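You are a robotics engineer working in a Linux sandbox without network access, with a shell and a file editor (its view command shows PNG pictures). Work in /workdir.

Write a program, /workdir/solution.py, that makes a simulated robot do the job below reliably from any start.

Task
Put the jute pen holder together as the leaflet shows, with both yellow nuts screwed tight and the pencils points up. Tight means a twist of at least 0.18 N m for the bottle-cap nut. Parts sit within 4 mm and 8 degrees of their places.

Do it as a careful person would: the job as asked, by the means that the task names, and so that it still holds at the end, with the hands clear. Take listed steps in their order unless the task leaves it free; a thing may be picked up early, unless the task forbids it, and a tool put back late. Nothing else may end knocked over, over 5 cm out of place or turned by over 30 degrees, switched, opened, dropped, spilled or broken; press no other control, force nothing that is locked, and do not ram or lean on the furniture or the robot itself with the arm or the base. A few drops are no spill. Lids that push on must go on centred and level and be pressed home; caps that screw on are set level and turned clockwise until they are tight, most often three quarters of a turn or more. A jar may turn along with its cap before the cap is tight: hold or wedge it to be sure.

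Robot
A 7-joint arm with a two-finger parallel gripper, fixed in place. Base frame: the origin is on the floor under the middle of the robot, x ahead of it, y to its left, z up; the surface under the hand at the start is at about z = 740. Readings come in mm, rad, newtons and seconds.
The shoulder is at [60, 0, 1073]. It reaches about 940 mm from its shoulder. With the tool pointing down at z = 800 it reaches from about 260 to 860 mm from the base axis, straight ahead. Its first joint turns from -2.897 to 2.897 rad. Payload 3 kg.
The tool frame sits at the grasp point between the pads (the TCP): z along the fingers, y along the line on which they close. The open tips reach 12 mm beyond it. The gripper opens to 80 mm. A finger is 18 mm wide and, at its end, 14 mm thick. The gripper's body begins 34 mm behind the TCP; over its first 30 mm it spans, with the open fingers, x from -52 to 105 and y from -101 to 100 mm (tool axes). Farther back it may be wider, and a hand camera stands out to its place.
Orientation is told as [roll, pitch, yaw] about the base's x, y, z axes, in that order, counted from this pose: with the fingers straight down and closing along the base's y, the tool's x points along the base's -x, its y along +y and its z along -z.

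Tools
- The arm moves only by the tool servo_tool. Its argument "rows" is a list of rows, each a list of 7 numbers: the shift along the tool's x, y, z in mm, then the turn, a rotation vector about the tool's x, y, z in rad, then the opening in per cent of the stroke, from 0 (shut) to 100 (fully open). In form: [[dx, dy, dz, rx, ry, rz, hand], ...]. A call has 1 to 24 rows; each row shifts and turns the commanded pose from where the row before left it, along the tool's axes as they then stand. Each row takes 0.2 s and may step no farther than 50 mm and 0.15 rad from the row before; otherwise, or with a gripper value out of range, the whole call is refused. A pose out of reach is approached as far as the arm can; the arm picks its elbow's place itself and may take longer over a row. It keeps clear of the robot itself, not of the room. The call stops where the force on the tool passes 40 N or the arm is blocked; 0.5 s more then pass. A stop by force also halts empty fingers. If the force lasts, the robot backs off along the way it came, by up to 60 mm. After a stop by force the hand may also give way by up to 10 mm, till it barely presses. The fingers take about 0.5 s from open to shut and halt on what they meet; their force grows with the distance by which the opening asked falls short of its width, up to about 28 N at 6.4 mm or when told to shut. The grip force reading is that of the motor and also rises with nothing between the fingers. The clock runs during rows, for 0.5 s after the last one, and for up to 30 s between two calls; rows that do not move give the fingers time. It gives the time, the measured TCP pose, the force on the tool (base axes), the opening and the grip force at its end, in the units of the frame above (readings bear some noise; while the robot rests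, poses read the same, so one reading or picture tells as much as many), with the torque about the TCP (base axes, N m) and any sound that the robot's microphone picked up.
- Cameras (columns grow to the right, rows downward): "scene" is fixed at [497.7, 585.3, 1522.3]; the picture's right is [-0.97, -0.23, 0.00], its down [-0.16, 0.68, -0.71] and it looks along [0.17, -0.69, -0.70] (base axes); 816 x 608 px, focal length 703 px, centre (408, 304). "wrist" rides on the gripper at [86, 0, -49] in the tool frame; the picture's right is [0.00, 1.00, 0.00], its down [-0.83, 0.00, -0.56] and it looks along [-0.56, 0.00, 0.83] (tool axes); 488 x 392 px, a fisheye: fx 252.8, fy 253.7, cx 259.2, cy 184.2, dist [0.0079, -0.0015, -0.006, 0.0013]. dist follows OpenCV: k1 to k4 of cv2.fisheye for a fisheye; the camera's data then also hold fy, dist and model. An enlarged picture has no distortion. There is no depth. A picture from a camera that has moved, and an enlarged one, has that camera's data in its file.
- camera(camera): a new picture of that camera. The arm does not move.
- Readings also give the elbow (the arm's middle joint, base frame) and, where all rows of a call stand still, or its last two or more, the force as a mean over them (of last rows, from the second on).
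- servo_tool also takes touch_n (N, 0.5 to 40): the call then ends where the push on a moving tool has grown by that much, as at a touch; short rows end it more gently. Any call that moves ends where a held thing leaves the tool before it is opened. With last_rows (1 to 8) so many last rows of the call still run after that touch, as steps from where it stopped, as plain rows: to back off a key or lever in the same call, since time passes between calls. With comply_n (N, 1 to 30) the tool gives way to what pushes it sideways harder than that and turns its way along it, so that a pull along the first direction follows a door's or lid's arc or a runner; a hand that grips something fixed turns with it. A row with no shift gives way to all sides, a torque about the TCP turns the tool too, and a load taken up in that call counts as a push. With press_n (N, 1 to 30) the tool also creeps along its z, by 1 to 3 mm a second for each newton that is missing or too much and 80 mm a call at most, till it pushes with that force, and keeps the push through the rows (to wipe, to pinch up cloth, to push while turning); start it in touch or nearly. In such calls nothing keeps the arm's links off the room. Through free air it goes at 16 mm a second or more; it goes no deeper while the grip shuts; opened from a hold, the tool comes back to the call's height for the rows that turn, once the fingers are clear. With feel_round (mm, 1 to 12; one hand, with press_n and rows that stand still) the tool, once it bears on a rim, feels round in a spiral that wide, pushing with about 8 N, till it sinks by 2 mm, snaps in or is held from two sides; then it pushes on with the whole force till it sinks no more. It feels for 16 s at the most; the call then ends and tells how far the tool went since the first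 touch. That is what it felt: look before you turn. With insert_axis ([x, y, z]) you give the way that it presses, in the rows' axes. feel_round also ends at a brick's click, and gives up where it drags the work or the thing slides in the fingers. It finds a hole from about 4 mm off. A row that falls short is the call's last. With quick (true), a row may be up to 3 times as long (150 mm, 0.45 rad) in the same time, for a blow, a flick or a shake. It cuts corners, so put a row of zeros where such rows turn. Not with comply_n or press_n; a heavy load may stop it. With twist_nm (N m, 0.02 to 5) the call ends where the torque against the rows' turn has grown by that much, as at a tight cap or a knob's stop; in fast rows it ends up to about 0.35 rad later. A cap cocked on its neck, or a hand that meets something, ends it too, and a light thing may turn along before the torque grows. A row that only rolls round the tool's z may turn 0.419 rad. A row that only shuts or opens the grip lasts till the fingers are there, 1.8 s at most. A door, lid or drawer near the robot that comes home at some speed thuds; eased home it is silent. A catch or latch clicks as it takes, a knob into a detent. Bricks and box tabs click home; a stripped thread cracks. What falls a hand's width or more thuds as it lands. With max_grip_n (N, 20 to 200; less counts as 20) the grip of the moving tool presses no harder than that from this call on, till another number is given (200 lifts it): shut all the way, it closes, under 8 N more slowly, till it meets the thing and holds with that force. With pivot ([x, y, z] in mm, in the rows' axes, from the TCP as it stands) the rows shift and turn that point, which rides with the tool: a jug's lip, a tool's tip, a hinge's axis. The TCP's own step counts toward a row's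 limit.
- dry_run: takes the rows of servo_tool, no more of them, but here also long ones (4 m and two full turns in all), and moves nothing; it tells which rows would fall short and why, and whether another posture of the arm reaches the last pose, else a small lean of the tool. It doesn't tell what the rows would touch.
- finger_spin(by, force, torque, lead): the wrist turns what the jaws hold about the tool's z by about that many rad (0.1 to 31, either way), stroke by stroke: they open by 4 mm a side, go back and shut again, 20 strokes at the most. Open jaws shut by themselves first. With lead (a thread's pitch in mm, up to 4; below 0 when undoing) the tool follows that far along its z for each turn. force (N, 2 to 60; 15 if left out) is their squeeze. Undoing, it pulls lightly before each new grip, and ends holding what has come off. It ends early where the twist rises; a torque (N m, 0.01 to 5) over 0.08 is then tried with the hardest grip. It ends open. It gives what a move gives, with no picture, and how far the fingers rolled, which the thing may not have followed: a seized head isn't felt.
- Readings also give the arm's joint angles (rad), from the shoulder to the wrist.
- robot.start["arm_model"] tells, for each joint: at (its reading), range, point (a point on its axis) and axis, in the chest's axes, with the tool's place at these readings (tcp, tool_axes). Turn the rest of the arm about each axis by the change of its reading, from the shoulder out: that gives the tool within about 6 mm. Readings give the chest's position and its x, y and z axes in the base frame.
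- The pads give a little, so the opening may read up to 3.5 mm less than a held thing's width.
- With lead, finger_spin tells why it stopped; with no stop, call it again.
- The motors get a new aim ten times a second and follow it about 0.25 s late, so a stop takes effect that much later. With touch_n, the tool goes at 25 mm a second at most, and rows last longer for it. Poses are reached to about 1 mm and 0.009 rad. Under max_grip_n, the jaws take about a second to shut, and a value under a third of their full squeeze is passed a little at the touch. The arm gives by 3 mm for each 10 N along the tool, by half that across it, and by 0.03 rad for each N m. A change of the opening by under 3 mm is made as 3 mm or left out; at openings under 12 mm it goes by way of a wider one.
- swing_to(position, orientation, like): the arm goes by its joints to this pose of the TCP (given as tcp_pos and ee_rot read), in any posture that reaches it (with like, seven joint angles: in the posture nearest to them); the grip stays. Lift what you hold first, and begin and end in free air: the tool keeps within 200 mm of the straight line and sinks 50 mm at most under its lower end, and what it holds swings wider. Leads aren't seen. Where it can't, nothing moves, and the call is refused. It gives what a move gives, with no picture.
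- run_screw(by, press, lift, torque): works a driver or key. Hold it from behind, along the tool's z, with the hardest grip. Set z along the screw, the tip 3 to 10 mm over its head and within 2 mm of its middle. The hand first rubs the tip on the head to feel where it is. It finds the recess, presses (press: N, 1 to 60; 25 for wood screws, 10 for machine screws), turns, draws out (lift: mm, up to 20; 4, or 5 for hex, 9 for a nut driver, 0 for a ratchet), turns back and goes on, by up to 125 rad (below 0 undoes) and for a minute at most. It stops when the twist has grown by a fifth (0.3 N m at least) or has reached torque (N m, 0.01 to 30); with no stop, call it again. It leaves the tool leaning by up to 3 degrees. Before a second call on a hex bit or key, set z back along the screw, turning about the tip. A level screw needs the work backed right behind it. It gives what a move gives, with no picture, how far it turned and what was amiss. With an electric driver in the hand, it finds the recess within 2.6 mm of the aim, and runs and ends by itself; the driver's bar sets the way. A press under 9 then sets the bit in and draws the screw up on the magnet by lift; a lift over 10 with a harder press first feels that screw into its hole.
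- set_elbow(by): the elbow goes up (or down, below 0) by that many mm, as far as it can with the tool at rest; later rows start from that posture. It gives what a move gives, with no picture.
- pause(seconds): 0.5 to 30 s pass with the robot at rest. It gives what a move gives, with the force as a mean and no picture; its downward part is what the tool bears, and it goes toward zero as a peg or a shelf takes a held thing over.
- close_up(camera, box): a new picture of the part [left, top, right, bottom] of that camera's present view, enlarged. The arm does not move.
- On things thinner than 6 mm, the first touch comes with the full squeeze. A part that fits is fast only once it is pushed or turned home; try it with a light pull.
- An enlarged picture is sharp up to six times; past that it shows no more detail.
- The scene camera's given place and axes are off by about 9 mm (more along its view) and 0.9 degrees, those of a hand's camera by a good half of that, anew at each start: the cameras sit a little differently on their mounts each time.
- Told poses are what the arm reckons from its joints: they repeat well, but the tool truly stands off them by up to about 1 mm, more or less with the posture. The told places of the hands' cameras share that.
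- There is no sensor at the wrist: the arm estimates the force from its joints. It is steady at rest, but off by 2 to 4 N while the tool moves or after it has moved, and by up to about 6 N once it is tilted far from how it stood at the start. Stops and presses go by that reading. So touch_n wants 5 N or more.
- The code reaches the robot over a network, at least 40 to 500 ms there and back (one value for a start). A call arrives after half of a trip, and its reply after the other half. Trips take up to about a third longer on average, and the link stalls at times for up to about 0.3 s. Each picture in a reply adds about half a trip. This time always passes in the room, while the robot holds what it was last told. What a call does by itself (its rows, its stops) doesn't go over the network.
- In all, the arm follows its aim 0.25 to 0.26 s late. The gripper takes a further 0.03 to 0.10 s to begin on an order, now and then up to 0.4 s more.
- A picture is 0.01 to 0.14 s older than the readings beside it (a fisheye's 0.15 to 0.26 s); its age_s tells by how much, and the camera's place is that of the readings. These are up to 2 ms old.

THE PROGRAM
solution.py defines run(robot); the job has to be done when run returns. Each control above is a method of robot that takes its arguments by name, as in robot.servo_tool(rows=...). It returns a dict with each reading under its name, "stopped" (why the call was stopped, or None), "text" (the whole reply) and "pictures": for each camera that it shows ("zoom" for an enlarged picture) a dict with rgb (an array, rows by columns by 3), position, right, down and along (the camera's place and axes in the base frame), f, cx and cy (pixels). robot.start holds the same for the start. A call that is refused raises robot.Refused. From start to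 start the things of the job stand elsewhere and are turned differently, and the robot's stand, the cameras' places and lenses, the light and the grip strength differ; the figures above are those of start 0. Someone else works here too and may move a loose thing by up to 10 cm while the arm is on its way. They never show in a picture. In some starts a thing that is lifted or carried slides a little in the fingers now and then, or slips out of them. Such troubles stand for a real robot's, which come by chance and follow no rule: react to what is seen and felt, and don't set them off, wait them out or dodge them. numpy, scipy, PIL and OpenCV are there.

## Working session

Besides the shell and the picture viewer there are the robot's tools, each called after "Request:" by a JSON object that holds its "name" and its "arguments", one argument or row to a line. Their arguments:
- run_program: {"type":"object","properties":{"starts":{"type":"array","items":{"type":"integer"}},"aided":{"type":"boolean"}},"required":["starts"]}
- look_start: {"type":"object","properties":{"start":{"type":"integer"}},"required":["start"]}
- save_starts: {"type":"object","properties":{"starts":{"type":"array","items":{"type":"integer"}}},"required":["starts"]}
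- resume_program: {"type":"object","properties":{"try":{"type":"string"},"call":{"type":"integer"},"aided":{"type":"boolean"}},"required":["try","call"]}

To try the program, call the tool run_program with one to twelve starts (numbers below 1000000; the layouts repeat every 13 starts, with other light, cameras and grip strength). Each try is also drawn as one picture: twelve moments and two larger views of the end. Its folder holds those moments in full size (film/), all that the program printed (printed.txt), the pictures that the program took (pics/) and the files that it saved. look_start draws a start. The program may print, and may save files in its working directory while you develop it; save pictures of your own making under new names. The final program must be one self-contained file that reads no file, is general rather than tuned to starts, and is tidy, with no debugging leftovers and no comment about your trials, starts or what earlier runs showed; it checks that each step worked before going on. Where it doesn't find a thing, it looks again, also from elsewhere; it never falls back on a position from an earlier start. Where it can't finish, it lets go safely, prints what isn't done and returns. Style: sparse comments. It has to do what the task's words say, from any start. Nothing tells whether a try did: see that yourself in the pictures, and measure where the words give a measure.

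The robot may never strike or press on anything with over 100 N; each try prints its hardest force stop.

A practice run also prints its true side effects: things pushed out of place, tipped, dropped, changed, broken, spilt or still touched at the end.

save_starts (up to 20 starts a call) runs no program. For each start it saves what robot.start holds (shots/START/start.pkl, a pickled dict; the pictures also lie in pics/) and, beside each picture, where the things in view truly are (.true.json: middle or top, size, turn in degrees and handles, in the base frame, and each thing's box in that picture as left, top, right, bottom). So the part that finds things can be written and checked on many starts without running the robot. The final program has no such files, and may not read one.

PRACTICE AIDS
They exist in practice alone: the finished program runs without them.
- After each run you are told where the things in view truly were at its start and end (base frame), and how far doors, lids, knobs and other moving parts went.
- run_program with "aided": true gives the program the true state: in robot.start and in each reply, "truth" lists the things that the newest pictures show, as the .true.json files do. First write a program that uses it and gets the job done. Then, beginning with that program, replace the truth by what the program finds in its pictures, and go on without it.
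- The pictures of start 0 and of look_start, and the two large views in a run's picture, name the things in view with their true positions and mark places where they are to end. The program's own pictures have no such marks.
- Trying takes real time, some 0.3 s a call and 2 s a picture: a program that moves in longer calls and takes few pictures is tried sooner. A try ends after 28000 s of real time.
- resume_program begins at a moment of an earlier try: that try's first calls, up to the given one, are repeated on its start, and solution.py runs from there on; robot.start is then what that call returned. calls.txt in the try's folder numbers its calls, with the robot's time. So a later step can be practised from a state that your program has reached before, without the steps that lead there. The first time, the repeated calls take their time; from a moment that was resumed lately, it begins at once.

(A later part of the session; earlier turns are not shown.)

```bash
cd /workdir && cat src/i_move.py src/j_scout.py
```

```text
# ---------------------------------------------------------------- getting about

class Mover:
    """Takes the hand, and what it holds, from place to place without touching anything."""

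    def __init__(self, arm, eyes, world):
        self.arm, self.kin, self.eyes, self.world = arm, arm.kin, eyes, world
        self.held = None

    def outline(self):
        """Points on the hand and its load, in the tool's frame."""
        points = [HAND_POINTS, *(solid.edges(EZ, 25)[0] for solid in fingers(self.arm.width))]
        return np.vstack(points + ([self.held.points()[::7]] if self.held else []))

    def check_grip(self):
        if self.held and not self.arm.gripping:
            raise Setback(f"the {self.held.kind} slipped out")

    def attempt(self, *poses, **options):
        done = self.arm.move(*poses, **options)
        self.check_grip()
        return done

    def go(self, *poses, **options):
        if not self.attempt(*poses, **options):
            raise Setback("the way was blocked")

    def raised(self, pose, joints, level, points):
        """The pose lifted till its lowest point is at that level, and drawn in if the reach asks for it."""
        high = pose.up(max(0, self.world.table + level - pose(points)[:, 2].min()))
        if high.p[2] > pose.p[2]:
            high = high.moved(unit(self.kin.shoulder - high.p) * (1, 1, 0) * max(0, 3 - self.kin.slack(high)))
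        return high, self.kin.solve(high, joints)

    def sweep(self, a, b):
        return [self.kin.forward(q) for q in np.linspace(a, b, int(np.abs(b - a).max() / 0.05) + 2)]

    def route(self, goal, joints, sky, points):
        """Poses and postures to swing through, as low as is safe."""
        tops = [thing.points()[:, 2].max() - self.world.table for thing in self.world.loose]
        for detour in (False, True):
            for level in range(int(max([50] + tops)) + 20, 340, 20):
                stops = [self.raised(self.arm.pose, self.arm.joints, level, points),
                         self.raised(goal, joints, level, points)]
                if detour:
                    inward = stops[1][0].moved(unit(self.kin.shoulder - goal.p) * (200, 200, 0))
                    stops.insert(1, (inward, self.kin.posture(inward)))
                if all(q is not None for _, q in stops) and all(
                        sky.room(pose(points)) > 12 and self.world.arm_room(arm) > -10
                        for (_, a), (_, b) in zip(stops, stops[1:]) for pose, arm, _ in self.sweep(a, b)):
                    return stops
        raise Setback("no free way was found")

    def travel(self, goal, joints=None, opening=None):
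        arm = self.arm
        joints = self.kin.posture(goal) if joints is None else self.kin.solve(goal, joints)
        if joints is None:
            raise Setback("a place is out of reach")
        sky, points, start = self.world.skyline(), self.outline(), arm.pose
        turn = rotvec(start.R.T @ goal.R)
        line = [Pose(start.p + (goal.p - start.p) * t, start.R @ rot(turn * t)) for t in np.linspace(0, 1, 12)]
        rooms = [sky.room(pose(points)) for pose in line]
        slight = np.linalg.norm((goal.p - start.p)[:2]) < 8 and np.linalg.norm(turn) < 0.05
        if np.abs(joints - arm.joints).max() > 0.5 or (min(rooms) < 12 and not slight):
            (first, _), *stops = self.route(goal, joints, sky, points)
            if first.p[2] > start.p[2] + 2:
                self.go(first, step=30, rest=0)
            for pose, q in stops:
                if not arm.swing(pose, q):
                    self.go(*(p for p, _, _ in self.sweep(arm.joints, q)[2:-1:2]), pose)
                self.check_grip()
        arm.opening = arm.opening if self.held else opening or arm.opening
        self.go(goal, step=25)

    def vantage(self, points, distance, turn=0, tilt=-10, *without):
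        """Goes where the camera sees the points well, as nearly as may be from the given side."""
        points = np.reshape(points, (-1, 3))
        centre, sky, outline = points.mean(0), self.world.skyline(), self.outline()
        options = []
        for t, lean, far in itertools.product((0, 35, -35, 70, -70, 115, -115, 160), (-20, 0, 18), (0, 60, 130)):
            axes = tool_axes(self.kin.azimuth(centre) + t * DEG, lean * DEG)
            pose = self.eyes.looking_at(centre, axes, distance + far)
            if self.kin.slack(pose) > 10 and sky.room(pose(outline)) > 25:
                hidden = self.world.hidden(pose(EYE), points[::len(points) // 30 + 1], *without)
                options.append((abs(wrap((t - turn) * DEG)) + abs(lean - tilt) / 40 + far / 80 + 4 * hidden, pose))
        for _, pose in sorted(options, key=lambda option: option[0]):
            joints = self.kin.posture(pose)
            if joints is not None and self.world.arm_room(self.kin.forward(joints)[1]) > 10:
                return self.travel(pose, joints)
        raise Setback("a place cannot be looked at")


# ---------------------------------------------------------------- finding things

LYING = rot(EY * 90 * DEG)
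KIT = {"yoke": 1, "base": 1, "tall can": 1, "short can": 1, "orange divider": 1, "blue divider": 1,
       "red pencil": 1, "yellow pencil": 1, "blue pencil": 1, "red bangle": 2, "green bangle": 2, "nut": 2, "reel": 2}
# places to look down on, in the frame of the yoke on its cradle
OVERVIEWS = ((20, -300), (-220, -300), (-220, -40), (30, -60), (290, 0), (270, -280))


def rests(kind):
    """How a part may lie over the table's origin, with the turns to try: as laid out, then as fallen."""
    half, full, one = np.arange(0, 180, 6) * DEG, np.arange(0, 360, 8) * DEG, [0.0]
    if kind.endswith("pencil"):
        return [(Pose((-PENCIL / 2, 0, z), LYING), np.arange(0, 180, 4) * DEG) for z in (18, 3.5)]
    if kind.endswith("divider"):
        return [(Pose(EZ * 4), half[::2]), (Pose((0, DIVIDER / 2, 2), rot(EX * 90 * DEG)), full)]
    if kind.endswith("can"):
        return [(Pose(), one), (Pose((-(TALL if kind == "tall can" else SHORT) / 2, 0, 25), LYING), full)]
    return {"yoke": [(Pose(EZ * 16), half), (Pose(), half)], "base": [(Pose(), full)],
            "reel": [(Pose(), one), (Pose((-REEL / 2, 0, 13.5), LYING), half[::2])],
            "nut": [(Pose(), one), (Pose((-NUT / 2, 0, 15), LYING), half[::2])]}.get(kind, [(Pose(), one)])


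def middle(thing):
    points = np.vstack([solid.cloud for solid in thing.solids if solid.paint])
    return thing.pose((points.min(0) + points.max(0)) / 2)


def pointed(thing, view):
    """How much lighter than its surroundings the place of a pencil's cone is."""
    if not thing.kind.endswith("pencil"):
        return 0
    cone = thing.pose([(0, 0, z) for z in (118.5, 120.5, 122.5, 124.5)])
    side = unit(np.cross(thing.pose.R[:, 2], cone[0] - view.camera.p))
    left, centre, right = (view.sample(view.project(cone + side * k)[None]).mean() + 10 for k in (-7, 0, 7))
    return np.clip(np.log(2 * centre / (left + right)), -0.15, 0.15)


def match(thing, views, frame, sigma, others, trials=None, reaches=(2.5, 1.2, 0.8), step=1.5):
    """The thing shifted and turned about a frame to fit the views, and how much of its outline fits."""
    relative = frame.inv() * thing.pose
    sights = [Sight(view, thing, lambda x, view=view: (view.camera, frame.nudged(x) * relative),
                    [view.hand, *others], step) for view in views]
    x, share = fit(sights, sigma, trials, reaches)
    return thing.at(frame.nudged(x) * relative), share


class Scout:
    """Finds the parts and keeps the world up to date."""

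    def __init__(self, arm, eyes, mover, world):
        self.arm, self.eyes, self.mover, self.world = arm, eyes, mover, world
        self.frame = None
        self.sure = 0.5

    def settle(self, thing, views, reach, *without, height=0.7, extra=()):
        """Fits a resting thing within reach (mm) of where it is thought to be."""
        centre = middle(thing)
        turns = thing.pose.lean > 0.3 or thing.kind in ("base", "yoke") or thing.kind.endswith("divider")
        turn = reach / np.linalg.norm(thing.points() - centre, axis=1).max() * 0.7 if turns else 1e-4
        trials = grid(6, i0=(reach, reach / 8), i1=(reach, reach / 8), i5=(turn * turns, turn / 5))
        fine = views[0].dist is None
        return match(thing, views, Pose(centre), (reach, reach, height, 1e-3, 1e-3, turn),
                     [*self.world.around(centre, thing, *without), *extra], trials,
                     (2.5, 1.2, 0.8) if fine else (4, 3), 1.5 if fine and thing.kind != "base" else 3)

    def overview(self, spot):
        """A wide picture from well above the leaflet."""
        kin = self.arm.kin
        for tilt in (-20, -8, 4, 16):
            pose = self.eyes.looking_at(spot, tool_axes(kin.azimuth(spot), tilt * DEG), 400)
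            pose = pose.up(max(0, self.world.table + 295 - pose.p[2]))
            if kin.slack(pose) > 15 and kin.posture(pose) is not None:
                self.mover.travel(pose, opening=80)
                return [self.eyes.wide()]
        return []

    def first_sight(self):
        """Roughly where the yoke is, from the first pictures or else from a look round."""
        kin, table = self.arm.kin, self.world.table
        pictures = self.arm.robot.start["pictures"]
        scene = View(pictures["scene"])
        scene.clear = np.ones(scene.rgb.shape[:2], bool)
        views = [scene, self.eyes.wrist(pictures["wrist"])]
        heading = kin.azimuth(self.arm.pose.p)
        for turn in (0, 35, -35, 70, -70, 0):
            found = [Chart([view], table, kin.shoulder, 950).find(part("yoke", Pose(EZ * 16)), np.arange(18) * 10 * DEG, 1)[0]
                     for view in views]
            score, pose = max(found, key=lambda pair: pair[0], default=(0, None))
            if score > 0.25:
                return pose
            views = self.overview(flat(*kin.shoulder[:2], table, heading + turn * DEG)(EX * 480))
        raise Setback("the kit is not to be seen")

    def set_frame(self, yoke):
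        frame = flat(*yoke.p[:2], self.world.table, yoke.yaw)
        self.frame = frame.turned(np.pi, frame.p) if frame.inv()(self.arm.kin.shoulder)[1] > 0 else frame

    def calibrate_on_fingers(self, views):
        eyes = self.eyes
        eyes.correction, _ = fit([self.finger_sight(view) for view in views], [5, 5, 5, 0.003, 0.003, 0.003],
                                 grid(6, i0=(9, 0.75), i1=(9, 0.75), i2=(9, 1.5)), (1.5, 0.8))

    @staticmethod
    def finger_sight(view):
        return Sight(view, Thing("fingers", fingers(view.width, True), view.tool),
                     lambda x: (view.told.nudged(x[:6]), view.tool), step=1.0)

    def finger_views(self, opening):
        self.arm.grip(opening)
        return [self.eyes.zoom(self.arm.pose((0, side * (opening / 2 + 7), 2)), 17) for side in SIDES]

    def calibrate_on_base(self, finger_views):
        """The camera's mounting and the table's height, from the base as seen from all sides."""
        world, base, views = self.world, self.world.base, []
        for turn, tilt in ((0, -20), (0, 18), (70, 0), (-70, 0), (160, 0)):
            self.mover.vantage(base.pose([(u, 0, 25) for u in (-100, 0, 100)]), 245, turn, tilt, base)
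            views += [self.eyes.zoom(base.pose((u, 0, 25)), 80) for u in (-65, 65)]
        sights = [Sight(view, base, lambda x, view=view: (view.told.nudged(x[:6]), base.pose.nudged(x[6:])),
                        [view.hand, *world.around(base.pose.p, base)], 3) for view in views]
        sigma = [5, 5, 5, 0.012, 0.012, 0.012, 10, 10, 10, 1e-3, 1e-3, 0.05]
        x, _ = fit(sights, sigma, None, (8, 5, 2.5), np.r_[self.eyes.correction, np.zeros(6)])
        x, share = fit(sights + [self.finger_sight(view) for view in finger_views], sigma, None, (1.5, 1, 0.8), x)
        if share < 0.5:
            raise Setback("the base does not look the same from all sides")
        self.eyes.correction = x[:6]
        world.table += x[8]

    def chart(self, views, centre, reach, *without):
        chart = Chart(views, self.world.table, centre, reach)
        for thing in self.world.things(*without):
            if thing.solids[0].paint:
                chart.explain(thing)
        return chart

    def candidates(self, chart, kind, ways, near, count):
        """Where things of a kind may be, with their merits, the likeliest first."""
        found = []
        spent = [middle(thing) for thing in self.world.things() if thing.kind == kind]
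        for rest, yaws in ways:
            for score, pose in chart.find(part(kind, rest), yaws, count):
                if score > 0.15:
                    thing, share = self.settle(part(kind, pose), chart.views, 12, height=0.01)
                    centre = middle(thing)
                    if kind == "base" or all(np.linalg.norm((centre - p)[:2]) > 20 for p in spent):
                        found.append((score + share - np.linalg.norm(centre - near) / 1500, thing))
        return sorted(found, key=lambda pair: -pair[0])

    def take_stock(self, views, kinds):
        """Fills the world with the likeliest things of these kinds."""
        world = self.world
        world.base, world.loose, world.fixed = None, [], []
        chart = self.chart(views, self.frame((0, -120, 0)), 560)
        for kind in kinds:
            for _ in range(KIT[kind]):
                found = self.candidates(chart, kind, rests(kind)[:1], self.frame.p, 3)
                if found and found[0][0] > 0.3:
                    thing = found[0][1]
                    chart.explain(thing)
                    if kind == "base":
                        world.base = thing
                    else:
                        world.loose.append(thing)
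                    if kind == "yoke":
                        self.set_frame(thing.pose)
                        world.fixed = [part("cradle", self.frame), self.find_leaflet(views)]
                        chart.explain(world.fixed[-1])
        if not world.base or not world.fixed:
            raise Setback("the base or the yoke is not to be seen")
        self.map_table(chart)

    def find_leaflet(self, views):
        guess = self.frame * Pose((0, 100, 0))
        return match(part("leaflet", guess), views, guess, (80, 80, 0.01, 1e-3, 1e-3, 0.3), [],
                     grid(6, i0=(72, 6), i1=(45, 3), i5=(0.24, 0.015)), (8, 4, 3), 5)[0]

    def map_table(self, chart):
        """The wall at the table's far side, the bare wood, and whatever else lies there."""
        world, frame = self.world, self.frame
        wood, seen = chart.layer("wood", 0)
        places = np.stack([chart.x, chart.y, np.full(wood.shape, world.table)], -1)
        u, v, _ = np.moveaxis(frame.inv()(places), -1, 0)
        side = -np.sign(frame.inv()(self.arm.kin.shoulder)[0])

        def edge(outward, band):
            for reach in range(300, 560, 4):
                strip = band & (np.abs(outward - reach - 12) < 12) & (seen > 0.5)
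                if strip.sum() > 50 and wood[strip].mean() < 0.15:
                    return reach
            return 560

        far, front = edge(side * u, np.abs(v + 170) < 170), edge(-v, np.abs(u) < 250)
        world.walls = [Thing("wall", [box((side * (far + 20), side * (far + 22)), (-600, 500), (0, 600))], frame)]
        top = (side * u < far - 10) & (-v < front - 10) & (v < 220) & (seen > 0.5)
        odd = ndimage.binary_opening(top & ((wood < 0.25) | (chart.layer("beech", 24)[0] > 0.4)), iterations=2)
        odd = places[odd][::3]
        world.clutter = odd[np.min([thing.distance(odd) for thing in world.things()], 0) > 16, :2]
        world.bare = places[ndimage.binary_erosion(top, iterations=20) & (wood > 0.5)][::17, :2]

    def examine_racks(self):
        """A closer look at the pencils and the dividers, which also tells where their racks are."""
        world = self.world
        for name, rack, turn in (("pencil", "pencil rack", 0), ("divider", "divider rack", -35)):
            things = [thing for thing in world.loose if thing.kind.endswith(name)]
            if things:
                points = np.vstack([thing.points()[::40] for thing in things])
                self.mover.vantage(points, 230, turn, 0, *things)
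                view = self.eyes.zoom(points, 25)
                for thing in things:
                    thing.pose = self.recognise(thing, view, 12)[0].pose
                centre = np.mean([thing.pose(EZ * 64.5 * (name == "pencil")) for thing in things], 0)
                world.fixed.append(part(rack, flat(*centre[:2], world.table, self.frame.yaw)))

    def recognise(self, thing, view, reach):
        """Fits a loose thing in a close-up; a long one may lie either way round."""
        poses = [thing.pose]
        if thing.pose.lean > 0.3:
            poses = [thing.pose.turned(turn, middle(thing)).moved(thing.pose.R[:, 2] * shift)
                     for turn in TWOFOLD for shift in (0, -14, 14)]
        return max((self.settle(thing.at(pose), [view], reach, thing) for pose in poses),
                   key=lambda pair: pair[1] + pointed(pair[0], view))

    def confirm(self, guesses):
        """Goes to look at a place closely; takes the guess that fits best into the world, if one fits."""
        world, points = self.world, guesses[0].points()[::20]
        world.loose.append(guesses[0])
        try:
            self.mover.vantage(points, 190, 0, 0, guesses[0])
        except Setback:
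            return False
        finally:
            world.loose.pop()
        view = self.eyes.zoom(points, 28)
        seen, share = max((self.recognise(guess, view, 14) for guess in guesses), key=lambda pair: pair[1])
        if share > self.sure:
            world.loose.append(seen)
            places = np.column_stack([world.clutter, np.full(len(world.clutter), world.table)])
            world.clutter = world.clutter[seen.distance(places) > 16]
        return share > self.sure

    def search(self, kind, near):
        """Looks for a missing part from more and more places."""
        near = np.r_[near[:2], self.world.table]
        spots = sorted((self.frame((u, v, 0)) for u, v in OVERVIEWS), key=lambda spot: np.linalg.norm(spot - near))
        views, tried = [], []
        for spot in (near, *spots):
            views += self.overview(spot)
            if not views:
                continue
            chart = self.chart(views[-3:], spot, 330)
            found = [thing for merit, thing in self.candidates(chart, kind, rests(kind), near, 3) if merit > 0.45]
            for centre in map(middle, found[:3]):
                if all(np.linalg.norm(centre - other) > 15 for other in tried):
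                    tried.append(centre)
                    if self.confirm([thing for thing in found if np.linalg.norm(middle(thing) - centre) < 45]):
                        return
        raise Setback(f"the {kind} is not to be found")

    def find_base(self):
        world = self.world
        views = self.overview(world.base.pose.p)
        chart = self.chart(views, world.base.pose.p, 280, world.base, *world.fitted)
        found = views and self.candidates(chart, "base", rests("base"), world.base.pose.p, 2)
        if not found:
            raise Setback("the base is not to be found")
        world.move_base(found[0][1].pose)
        points = world.base.points()[::100]
        self.mover.vantage(points, 245, 0, 0, world.base, *world.fitted)
        self.locate_base(self.eyes.zoom(points, 20), 14)

    def locate_base(self, view, reach, *extra):
        """Refines the base's place; tells whether it was seen."""
        seen, share = self.settle(self.world.base, [view], reach, extra=extra)
        if share > 0.35:
            self.world.move_base(flat(*seen.pose.p[:2], self.world.table, seen.pose.yaw))
        return share > 0.35

    def survey(self):
        world, eyes = self.world, self.eyes
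        self.set_frame(self.first_sight())
        views = [view for u, v in OVERVIEWS for view in self.overview(self.frame((u, v, 0)))]
        gains = white_balance(views)
        eyes.gains = eyes.gains * gains
        for view in views:
            view.rgb *= gains
        finger_views = self.finger_views(80) + self.finger_views(30)
        self.calibrate_on_fingers(finger_views)
        self.take_stock([eyes.correct(view) for view in views], list(KIT)[:4])
        self.calibrate_on_base(finger_views)
        self.take_stock([eyes.correct(view) for view in views], KIT)
        self.examine_racks()
```

```bash
cd /workdir && cat src/k_job.py
```

```text
# ---------------------------------------------------------------- the leaflet's steps

class Step:
    """A part, its seat on the base, and the heights at which it must pass something on its way down."""

    def __init__(self, kind, seat, gates=(), play=1.3, host=None, drop=0, screw=False):
        self.kind, self.seat, self.gates = kind, seat, gates
        self.play, self.host, self.drop, self.screw = play, host, drop, screw
        self.turned = 0.0

    def __str__(self):
        return ("tighten the " if self.screw else "fit the ") + self.kind


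def leaflet():
    tall, short = SLAB + TALL, SLAB + SHORT
    yoke, cross = SLAB + REEL, short + EARS - DIVIDER
    cans = {"tall can": (-CAN_X, tall), "short can": (CAN_X, short)}
    steps = [Step(kind, flat(cans[kind][0], ROW, SLAB), [(COLLAR_TOP, "base")]) for kind in ("short can", "tall can")]
    steps += [Step("reel", flat(s * STUD_X, ROW, SLAB), [(STUD_TOP, "base")], 1.0) for s in SIDES]
    steps += [Step("yoke", flat(0, ROW, yoke), [(tall, "tall can"), (short, "short can"), (STUD_TOP, "base")], 1.1)]
    for s in SIDES[::-1]:
        steps += [Step("nut", flat(s * STUD_X, ROW, yoke + YOKE + THREAD), [(STUD_TOP, "base")], 1.1),
                  Step("nut", flat(s * STUD_X, ROW, yoke + YOKE), screw=True)]
    for paint, host, layer in (("red", "tall can", 0), ("green", "short can", 0),
                               ("green", "tall can", 1), ("red", "short can", 1)):
        (u, top), height = cans[host], yoke + YOKE + layer * BANGLE
        steps.append(Step(paint + " bangle", flat(u, ROW, height), [(top, host)], 1.3, host, top - height - 14))
    steps.append(Step("orange divider", flat(CAN_X, ROW, cross), [(short, "short can")], 1.3, "short can", 10))
    steps.append(Step("blue divider", flat(CAN_X, ROW, cross, np.pi / 2),
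                      [(cross + DIVIDER, "orange divider"), (cross + DIVIDER / 2, "orange divider")],
                      0.8, "short can", 10))
    return steps + [Step(paint + " pencil", flat(i * HOLE_X, HOLE_Y, SLAB + 2), [(BLOCK_TOP, "base")], 1.0)
                    for i, paint in ((-1, "red"), (0, "yellow"), (1, "blue"))]


THREAD, PITCH = 3.0, 1.0
TWIST = 0.33
SQUEEZE = 14
# sideways tries at a gate, in units of the play: towards the camera and across
NUDGES = ((0, 0), (1, 0), (-1, 0), (2, 0), (-2, 0), (0, 1), (0, -1), (3, 0), (-3, 0))


class Job:
    def __init__(self, robot):
        self.arm = Arm(robot)
        self.eyes = Eyes(self.arm)
        self.world = World(740.0)
        self.mover = Mover(self.arm, self.eyes, self.world)
        self.scout = Scout(self.arm, self.eyes, self.mover, self.world)
        self.left = leaflet()
        self.surveyed = False
        self.grasp = None   # how the held part was taken
        self.chances = 0    # tries left with this grip
        self.astray = None  # a part whose place is in doubt

    def fitted(self, kind):
        return next((thing for thing in self.world.things(*self.world.loose) if thing.kind == kind), None)

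    def target(self, thing, step):
        return Target(self.arm.kin, self.world, thing, self.world.base.pose * step.seat,
                      self.fitted(step.host), step.drop)

    def stopovers(self, thing):
        """Where a part can be left to get a better grip on it: upright if possible, else lying."""
        world, kind = self.world, thing.kind
        spot = Pose(world.base.pose.inv()(world.free_spot(thing.pose.p, self.arm.kin.shoulder, thing)))
        quarters = [flat(0, 0, 0, k * np.pi / 2) for k in range(4)]
        if kind.endswith("divider"):
            top = SLAB + TALL
            return [Step(kind, flat(-CAN_X, ROW, top + EARS - DIVIDER, yaw * DEG), [(top, "tall can")], 1.3,
                         "tall can", 10) for yaw in (0, 90, 45, 135)]
        if kind == "yoke":
            return [Step(kind, world.base.pose.inv() * self.scout.frame.up(16))]
        if kind.endswith("pencil"):
            return [Step(kind, spot * turn * rests(kind)[1][0], drop=drop) for drop in (6, 10) for turn in quarters]
        return [Step(kind, spot)] + [Step(kind, spot * turn * lying, drop=4)
                                     for lying, _ in rests(kind)[1:2] for turn in quarters]

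    # ------------------------------------------------------------ taking

    def choose(self, things, step):
        """A part with a grasp and a stance to take it in, and whether it can go straight to its seat."""
        for thing in sorted(things, key=lambda t: np.linalg.norm(t.pose.p - self.arm.kin.shoulder)):
            plan = plan_move(thing, self.target(thing, step))
            if plan and (sum(p.cost for p in plan) < 11 or step.kind == "yoke" or step.kind.endswith("pencil")):
                return thing, *plan, True
        for stopover in self.stopovers(thing):
            plan = plan_move(thing, self.target(thing, stopover))
            if plan:
                return thing, *plan, False
        raise Setback(f"the {step.kind} cannot be gripped where it is")

    def hover(self, thing, stance):
        """Goes over a part and looks at it. Gives the pose to grip it in, or None if it is not there."""
        tips = stance.pose([(x, y * stance.opening / 2, 12) for x in (-9, 9) for y in SIDES])[:, 2].min()
        rise = way_out(stance.pose) * (thing.points()[:, 2].max() + 32 - tips)
        self.mover.travel(stance.pose.moved(rise), stance.joints, stance.opening)
        seen, share = self.scout.recognise(thing, self.eyes.zoom(thing.points()[::20], 22), 10)
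        if share < self.scout.sure:
            return None
        before, thing.pose = thing.pose, seen.pose
        return thing.pose * before.inv() * stance.pose

    def descend(self, pose):
        arm, out = self.arm, way_out(pose)
        self.mover.go(pose.moved(out * ((arm.pose.p - pose.p) @ out - 18)), step=9, rest=1)
        if not arm.move(pose, step=4, touch_n=8) and np.linalg.norm(arm.pose.p - pose.p) > 3:
            raise Setback("the hand met something on its way down")

    def close_on(self, width):
        arm, opening = self.arm, self.arm.opening
        arm.grip(width - SQUEEZE)
        if not arm.gripping or arm.width > width + 4:
            arm.grip(opening)
            raise Setback("the grip missed")

    def withdraw(self, height):
        start = self.arm.aim
        self.mover.go(start.moved(way_out(start) * 20), step=7, rest=0)
        self.mover.go(start.moved(way_out(start) * height), step=15)

    def sideways(self, thing, tool):
        """The shift that brings a gripped part out from under whatever overhangs it."""
        own = thing.points()
        hard = self.world.obstacles(thing.pose.p, thing)[0]
        top = own[:, 2].max()
        above, beside = cKDTree(hard[hard[:, 2] > top + 1, :2]), hard[hard[:, 2] < top + 2]
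        if top > self.world.table + 16 or above.query(own[:, :2])[0].min() > 3:
            return np.zeros(3)
        ways = [rot(EZ * angle) @ EX for angle in ROUND]
        for distance in range(3, 100, 3):
            ways = [way for way in ways if thing.distance(beside - way * distance).min() > 1.5
                    and clearance(HAND + fingers(self.arm.width), tool.moved(way * distance), hard) > 1.5]
            for way in ways:
                if above.query((own + way * distance)[:, :2])[0].min() > 5:
                    return way * distance
        return np.zeros(3)

    def take(self, thing, grasp, pose):
        arm, height = self.arm, (self.arm.pose.p - pose.p) @ way_out(pose)
        self.descend(pose)
        off = pose.inv()(arm.pose.p) * (1, 0, 1)
        self.close_on(grasp.width)
        shift = self.sideways(thing, pose)
        self.world.loose.remove(thing)
        self.grasp, self.mover.held = grasp, thing.at(Pose(-off) * grasp.pose.inv())
        if shift.any():
            self.mover.go(arm.pose.up(1), pose.moved(shift + EZ), step=5)
        self.withdraw(height)

    def fetch(self, step):
        things = [thing for thing in self.world.loose if thing.kind == step.kind]
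        if not things:
            return self.scout.search(step.kind, self.scout.frame((0, -150, 0)))
        thing, grasp, stance, direct = self.choose(things, step)
        pose = self.hover(thing, stance)
        if pose is None:
            self.world.loose.remove(thing)
            self.astray = thing
        elif np.linalg.norm(pose.p - stance.pose.p) < 4 and angle_between(pose, stance.pose) < 0.06:
            self.chances = 3 if direct else 0
            self.take(thing, grasp, pose)

    # ------------------------------------------------------------ fitting

    def in_hand(self):
        return self.mover.held.at(self.arm.pose * self.mover.held.pose)

    def look_in_hand(self, view, others):
        """Measures how the part sits between the fingers; it may have slid."""
        held = self.mover.held
        thing, pads = held.at(view.tool * held.pose), view.tool * Pose(EZ * PAD)
        if held.kind.endswith("can"):
            thing.solids = [solid.squashed(min(1, (view.width + 0.3) / 50)) for solid in held.solids]
        seen, share = match(thing, [view], pads, (2, 0.4, 2, 0.015, 0.05, 0.015), others,
                            grid(6, i0=(9, 1), i2=(9, 1), i4=(0.18, 0.02)), step=1.0)
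        if share < 0.5:
            for turn in (0, 0.35, -0.35, 0.7, -0.7):
                guess = thing.at(pads * Pose(R=rot(EY * turn)) * pads.inv() * thing.pose)
                other, better = match(guess, [view], pads, (7, 1, 7, 0.1, 0.15, 0.1), others,
                                      grid(6, i0=(15, 1.5), i2=(15, 1.5), i4=(0.18, 0.03)), step=1.0)
                if better > share + 0.12:
                    seen, share = other, better
        if share < 0.25:
            raise Setback(f"the {held.kind} does not sit in the hand as it should")
        held.pose = view.tool.inv() * seen.pose

    def look_at_load(self, focus, margin):
        """A close-up of the held part and of these points."""
        points = self.in_hand().points()
        points = points[points[:, 2] < max(self.arm.pose.p[2] + 12, points[:, 2].min() + 10)][::20]
        view = self.eyes.zoom(np.vstack([points, focus]), margin)
        self.look_in_hand(view, self.world.around(np.reshape(focus, (-1, 3)).mean(0)))
        return view

    def sight(self, step, gate):
        """Looks at the part and at what it has to pass; gives the latter's offset from its place."""
        world, (height, name) = self.world, gate
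        mate, focus = self.fitted(name), world.base.pose((*step.seat.p[:2], height))
        view = self.look_at_load(focus, 22)
        turn = 0.03 if name.endswith("divider") else 0.002
        seen, share = match(mate, [view], Pose(focus), (1.0, 1.0, 0.6, turn / 2, turn / 2, turn),
                            [self.in_hand(), *world.around(focus, mate)],
                            grid(6, i0=(3.5, 0.5), i1=(3.5, 0.5)), (1.5, 1.0, 0.8), 1.0)
        return ((seen.pose * mate.pose.inv())(focus) - focus) * (1, 1, 0) * (share > 0.25)

    def tool_at(self, step, stance, height, offset=(0, 0, 0)):
        """The tool's pose that holds the part over its seat with its foot at that height above the table."""
        seat = (self.world.base.pose * step.seat).up(height - step.seat.p[2]).moved(offset)
        return seat * Pose(R=rot(EZ * stance.spin)) * self.mover.held.pose.inv()

    def foot(self):
        return self.in_hand().pose.p[2] - self.world.table

    def check_hold(self, stance):
        """The stance was chosen for a certain hold; it no longer fits once the part has slid far."""
        moved = self.mover.held.pose * self.grasp.pose
        if np.linalg.norm(moved.p) > 5 + stance.room / 3 or np.linalg.norm(rotvec(moved.R)) > 0.16:
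            raise Setback(f"the {self.mover.held.kind} has slid in the fingers")

    def pass_gate(self, step, stance, gate, depth):
        """Brings the part through a gate; gives the offset at which it went."""
        mover, height = self.mover, gate[0]
        toward = unit((self.arm.pose(EYE) - self.in_hand().pose.p) * (1, 1, 0))
        for along, across in NUDGES:
            offset = self.sight(step, gate) + step.play * (along * toward + across * np.cross(EZ, toward))
            self.check_hold(stance)
            for gap in (6, 3):
                if self.foot() > height + gap + 1 or gap == 3:
                    mover.go(self.tool_at(step, stance, height + gap, offset), step=6)
            before = mover.held.pose
            if mover.attempt(self.tool_at(step, stance, depth, offset), step=1.5, rest=1, touch_n=6):
                self.look_at_load(self.in_hand().pose.p, 15)
                if self.foot() < height - 3.2 and angle_between(before, mover.held.pose) < 0.035:
                    return offset
            mover.go(self.arm.pose.up(max(2, height + 9 - self.foot())), step=5)
        raise Setback(f"the {step.kind} does not pass the {gate[1]}")

    def lower(self, step, stance):
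        """Brings the part from above into its seat, or as near to it as the hand can follow."""
        mover, offset, end = self.mover, np.zeros(3), step.seat.p[2] + stance.lift
        for gate in step.gates:
            if self.foot() > gate[0] + 20:
                mover.go(self.tool_at(step, stance, gate[0] + (15 if gate is step.gates[0] else 8), offset), step=6)
            offset = self.pass_gate(step, stance, gate, max(gate[0] - 7, end + 1))
        if self.foot() > end + 9:
            mover.attempt(self.tool_at(step, stance, end + 4, offset), step=4, rest=0, touch_n=8)
        mover.attempt(self.tool_at(step, stance, end - (stance.lift == 0), offset), step=1.5, rest=1, touch_n=6)
        if self.foot() > end + 3.5:
            raise Setback(f"the {step.kind} sticks on its way down")

    def place(self, step, stance):
        """Takes the held part to a seat and lets it go there."""
        arm, mover, world = self.arm, self.mover, self.world
        entry = step.gates[0][0] if step.gates else step.seat.p[2] + stance.lift
        mover.travel(self.tool_at(step, stance, entry + 42), stance.joints)
        view = self.look_at_load(world.base.points()[::200] if step.gates else self.in_hand().pose.p, 10)
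        if step.gates and not self.scout.locate_base(view, 8, self.in_hand()):
            self.scout.find_base()
            raise Setback("the base was not where it had been")
        self.check_hold(stance)
        self.lower(step, stance)
        top, mover.held = self.in_hand().points()[:, 2].max(), None
        thing = part(step.kind, world.base.pose * step.seat * Pose(R=rot(EZ * stance.spin)))
        arm.grip(max(stance.opening, 13))
        return thing, max(top + 35 - arm.pose.p[2], 45)

    def deliver(self, step):
        """Takes the held part to its seat or, when this grip is spent, to a stopover."""
        thing = self.in_hand()
        self.grasp.pose, self.chances = self.mover.held.pose.inv(), self.chances - 1
        for leg in [step] * (self.chances >= 0) + self.stopovers(thing):
            stance = self.target(thing, leg).stance(self.grasp)
            if stance:
                thing, height = self.place(leg, stance)
                if leg is step:
                    self.astray = thing
                else:
                    self.world.loose.append(thing)
                return self.withdraw(height)
        self.chances = 1
        raise Setback(f"there is no way to put the {thing.kind} down")

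    def inspect(self, thing):
        """Looks at a seat; gives the part as seen in or above it, or None."""
        centre = middle(thing)
        view = self.eyes.zoom(np.vstack([thing.points()[::20], centre + EZ * 20]), 15)
        others = self.world.around(centre, thing)
        seen, share = match(thing, [view], Pose(centre), (1.2, 1.2, 6, 0.04, 0.04, 0.04), others,
                            grid(6, i0=(2, 1), i1=(2, 1), i2=(8, 0.7)), step=1.0)
        return seen if share > self.scout.sure - 0.15 else None

    def trace(self, step):
        """Finds out what has become of a part that is out of the hand; tells whether it is in its seat."""
        thing, near = part(step.kind, self.world.base.pose * step.seat), middle(self.astray)
        if np.linalg.norm((near - middle(thing))[:2]) < 50:
            for turn in (None, 0, 70):
                if turn is not None:
                    self.world.fitted.append(thing)
                    try:
                        self.mover.vantage(thing.points()[::20], 170, turn, 0, thing)
                    finally:
                        self.world.fitted.pop()
                seen = self.inspect(thing)
                if seen and np.linalg.norm(middle(seen) - middle(thing)) < 4 and angle_between(seen.pose, thing.pose) < 0.12:
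                    self.world.fitted.append(thing)
                    self.astray = None
                    return True
            if seen:
                self.world.loose.append(seen)
                self.astray = None
                return False
        self.scout.search(step.kind, near)
        self.astray = None
        return False

    # ------------------------------------------------------------ screwing

    def tighten(self, step):
        """Turns the last nut down its stud, stroke by stroke, till the twist stops it twice running."""
        arm, nut, seat = self.arm, self.world.fitted[-1], self.world.base.pose * step.seat
        stance = plan_strokes(arm.kin, self.world, nut, seat)
        if not stance:
            raise Setback("there is no room to turn the nut")
        stance.pose = nut.pose * seat.inv() * stance.pose
        home = self.hover(nut, stance)
        if home is None:
            self.scout.find_base()
            raise Setback("the nut is not to be seen on its stud")
        self.descend(home)
        stops, full = 0, THREAD / PITCH * 2 * np.pi

        def arc(start, end):
            return [home.turned(-a, nut.pose.p) for a in np.linspace(start, end, int(abs(end - start) / 0.13) + 2)]

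        while stops < 2 and step.turned < 1.6 * full:
            self.mover.go(*arc(angle_between(home, arm.pose), 0))
            self.close_on(30)
            done = arm.move(*(pose.up(-1) for pose in arc(0, stance.stroke)), twist_nm=TWIST)
            angle, reason = angle_between(home, arm.pose), arm.reading["stopped"]
            arm.grip(stance.opening)
            if not done and "torque" not in reason:
                raise Setback("the hand was blocked while turning the nut")
            stops = 0 if done else 1 + stops * (angle < 0.5)
            sunk = PITCH * min(angle, max(full - step.turned, 0)) / (2 * np.pi)
            step.turned, home, nut.pose = step.turned + angle, home.up(-sunk), nut.pose.up(-sunk)
        self.withdraw(50)
        seen = self.inspect(nut.at(Pose((*nut.pose.p[:2], seat.p[2]))))
        if step.turned < 0.6 * full or not seen or seen.pose.p[2] > seat.p[2] + 2.2:
            step.turned = min(step.turned, 1.3 * full)
            raise Setback("the nut is not down on the yoke")
        nut.pose = self.world.base.pose * step.seat
        return True

    # ------------------------------------------------------------ the whole job

    def do(self, step):
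        """One attempt at a step; tells whether it is done."""
        if not self.surveyed:
            self.scout.survey()
            self.surveyed = True
        if step.screw:
            return self.tighten(step)
        if not self.mover.held and not self.astray:
            self.fetch(step)
        if self.mover.held:
            self.deliver(step)
        return bool(self.astray) and self.trace(step)

    def recover(self):
        """Gets the hand clear after a setback, and notes a part that it has lost."""
        arm, mover = self.arm, self.mover
        if mover.held and not arm.gripping:
            self.astray, mover.held = self.in_hand(), None
            arm.grip(self.grasp.width + 8)
        elif arm.gripping and not mover.held:
            arm.grip(arm.width + 8)
        points = arm.pose(mover.outline())
        rise = np.clip(25 - self.world.skyline().room(points), 0, 130)
        if rise > 1:
            arm.move(arm.pose.moved(way_out(arm.pose) * rise), step=5, touch_n=12)

    def assemble(self):
        while self.left:
            for attempt in range(14):
                self.scout.sure = max(0.5 - 0.04 * attempt, 0.33)
                try:
                    if self.do(self.left[0]):
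                        break
                except (Setback, ValueError, self.arm.robot.Refused) as setback:
                    print(f"Trying to {self.left[0]}: {setback}.")
                    self.recover()
            else:
                return
            self.left.pop(0)

    def stand_back(self):
        """Puts down whatever is still in the hand, and lifts the hand clear."""
        arm = self.arm
        try:
            if self.mover.held:
                self.chances = 0
                self.deliver(self.left[0])
        except (Setback, ValueError, arm.robot.Refused):
            arm.move(arm.pose.up(self.world.table - arm.pose.p[2]), step=5, touch_n=6)
            arm.grip(self.grasp.width + 14)
        arm.move(arm.pose.up(60), step=5, touch_n=12)


def run(robot):
    job = Job(robot)
    job.assemble()
    job.stand_back()
    print("Not done: " + ", ".join(map(str, job.left)) + "." if job.left else "The pen holder is assembled.")
```

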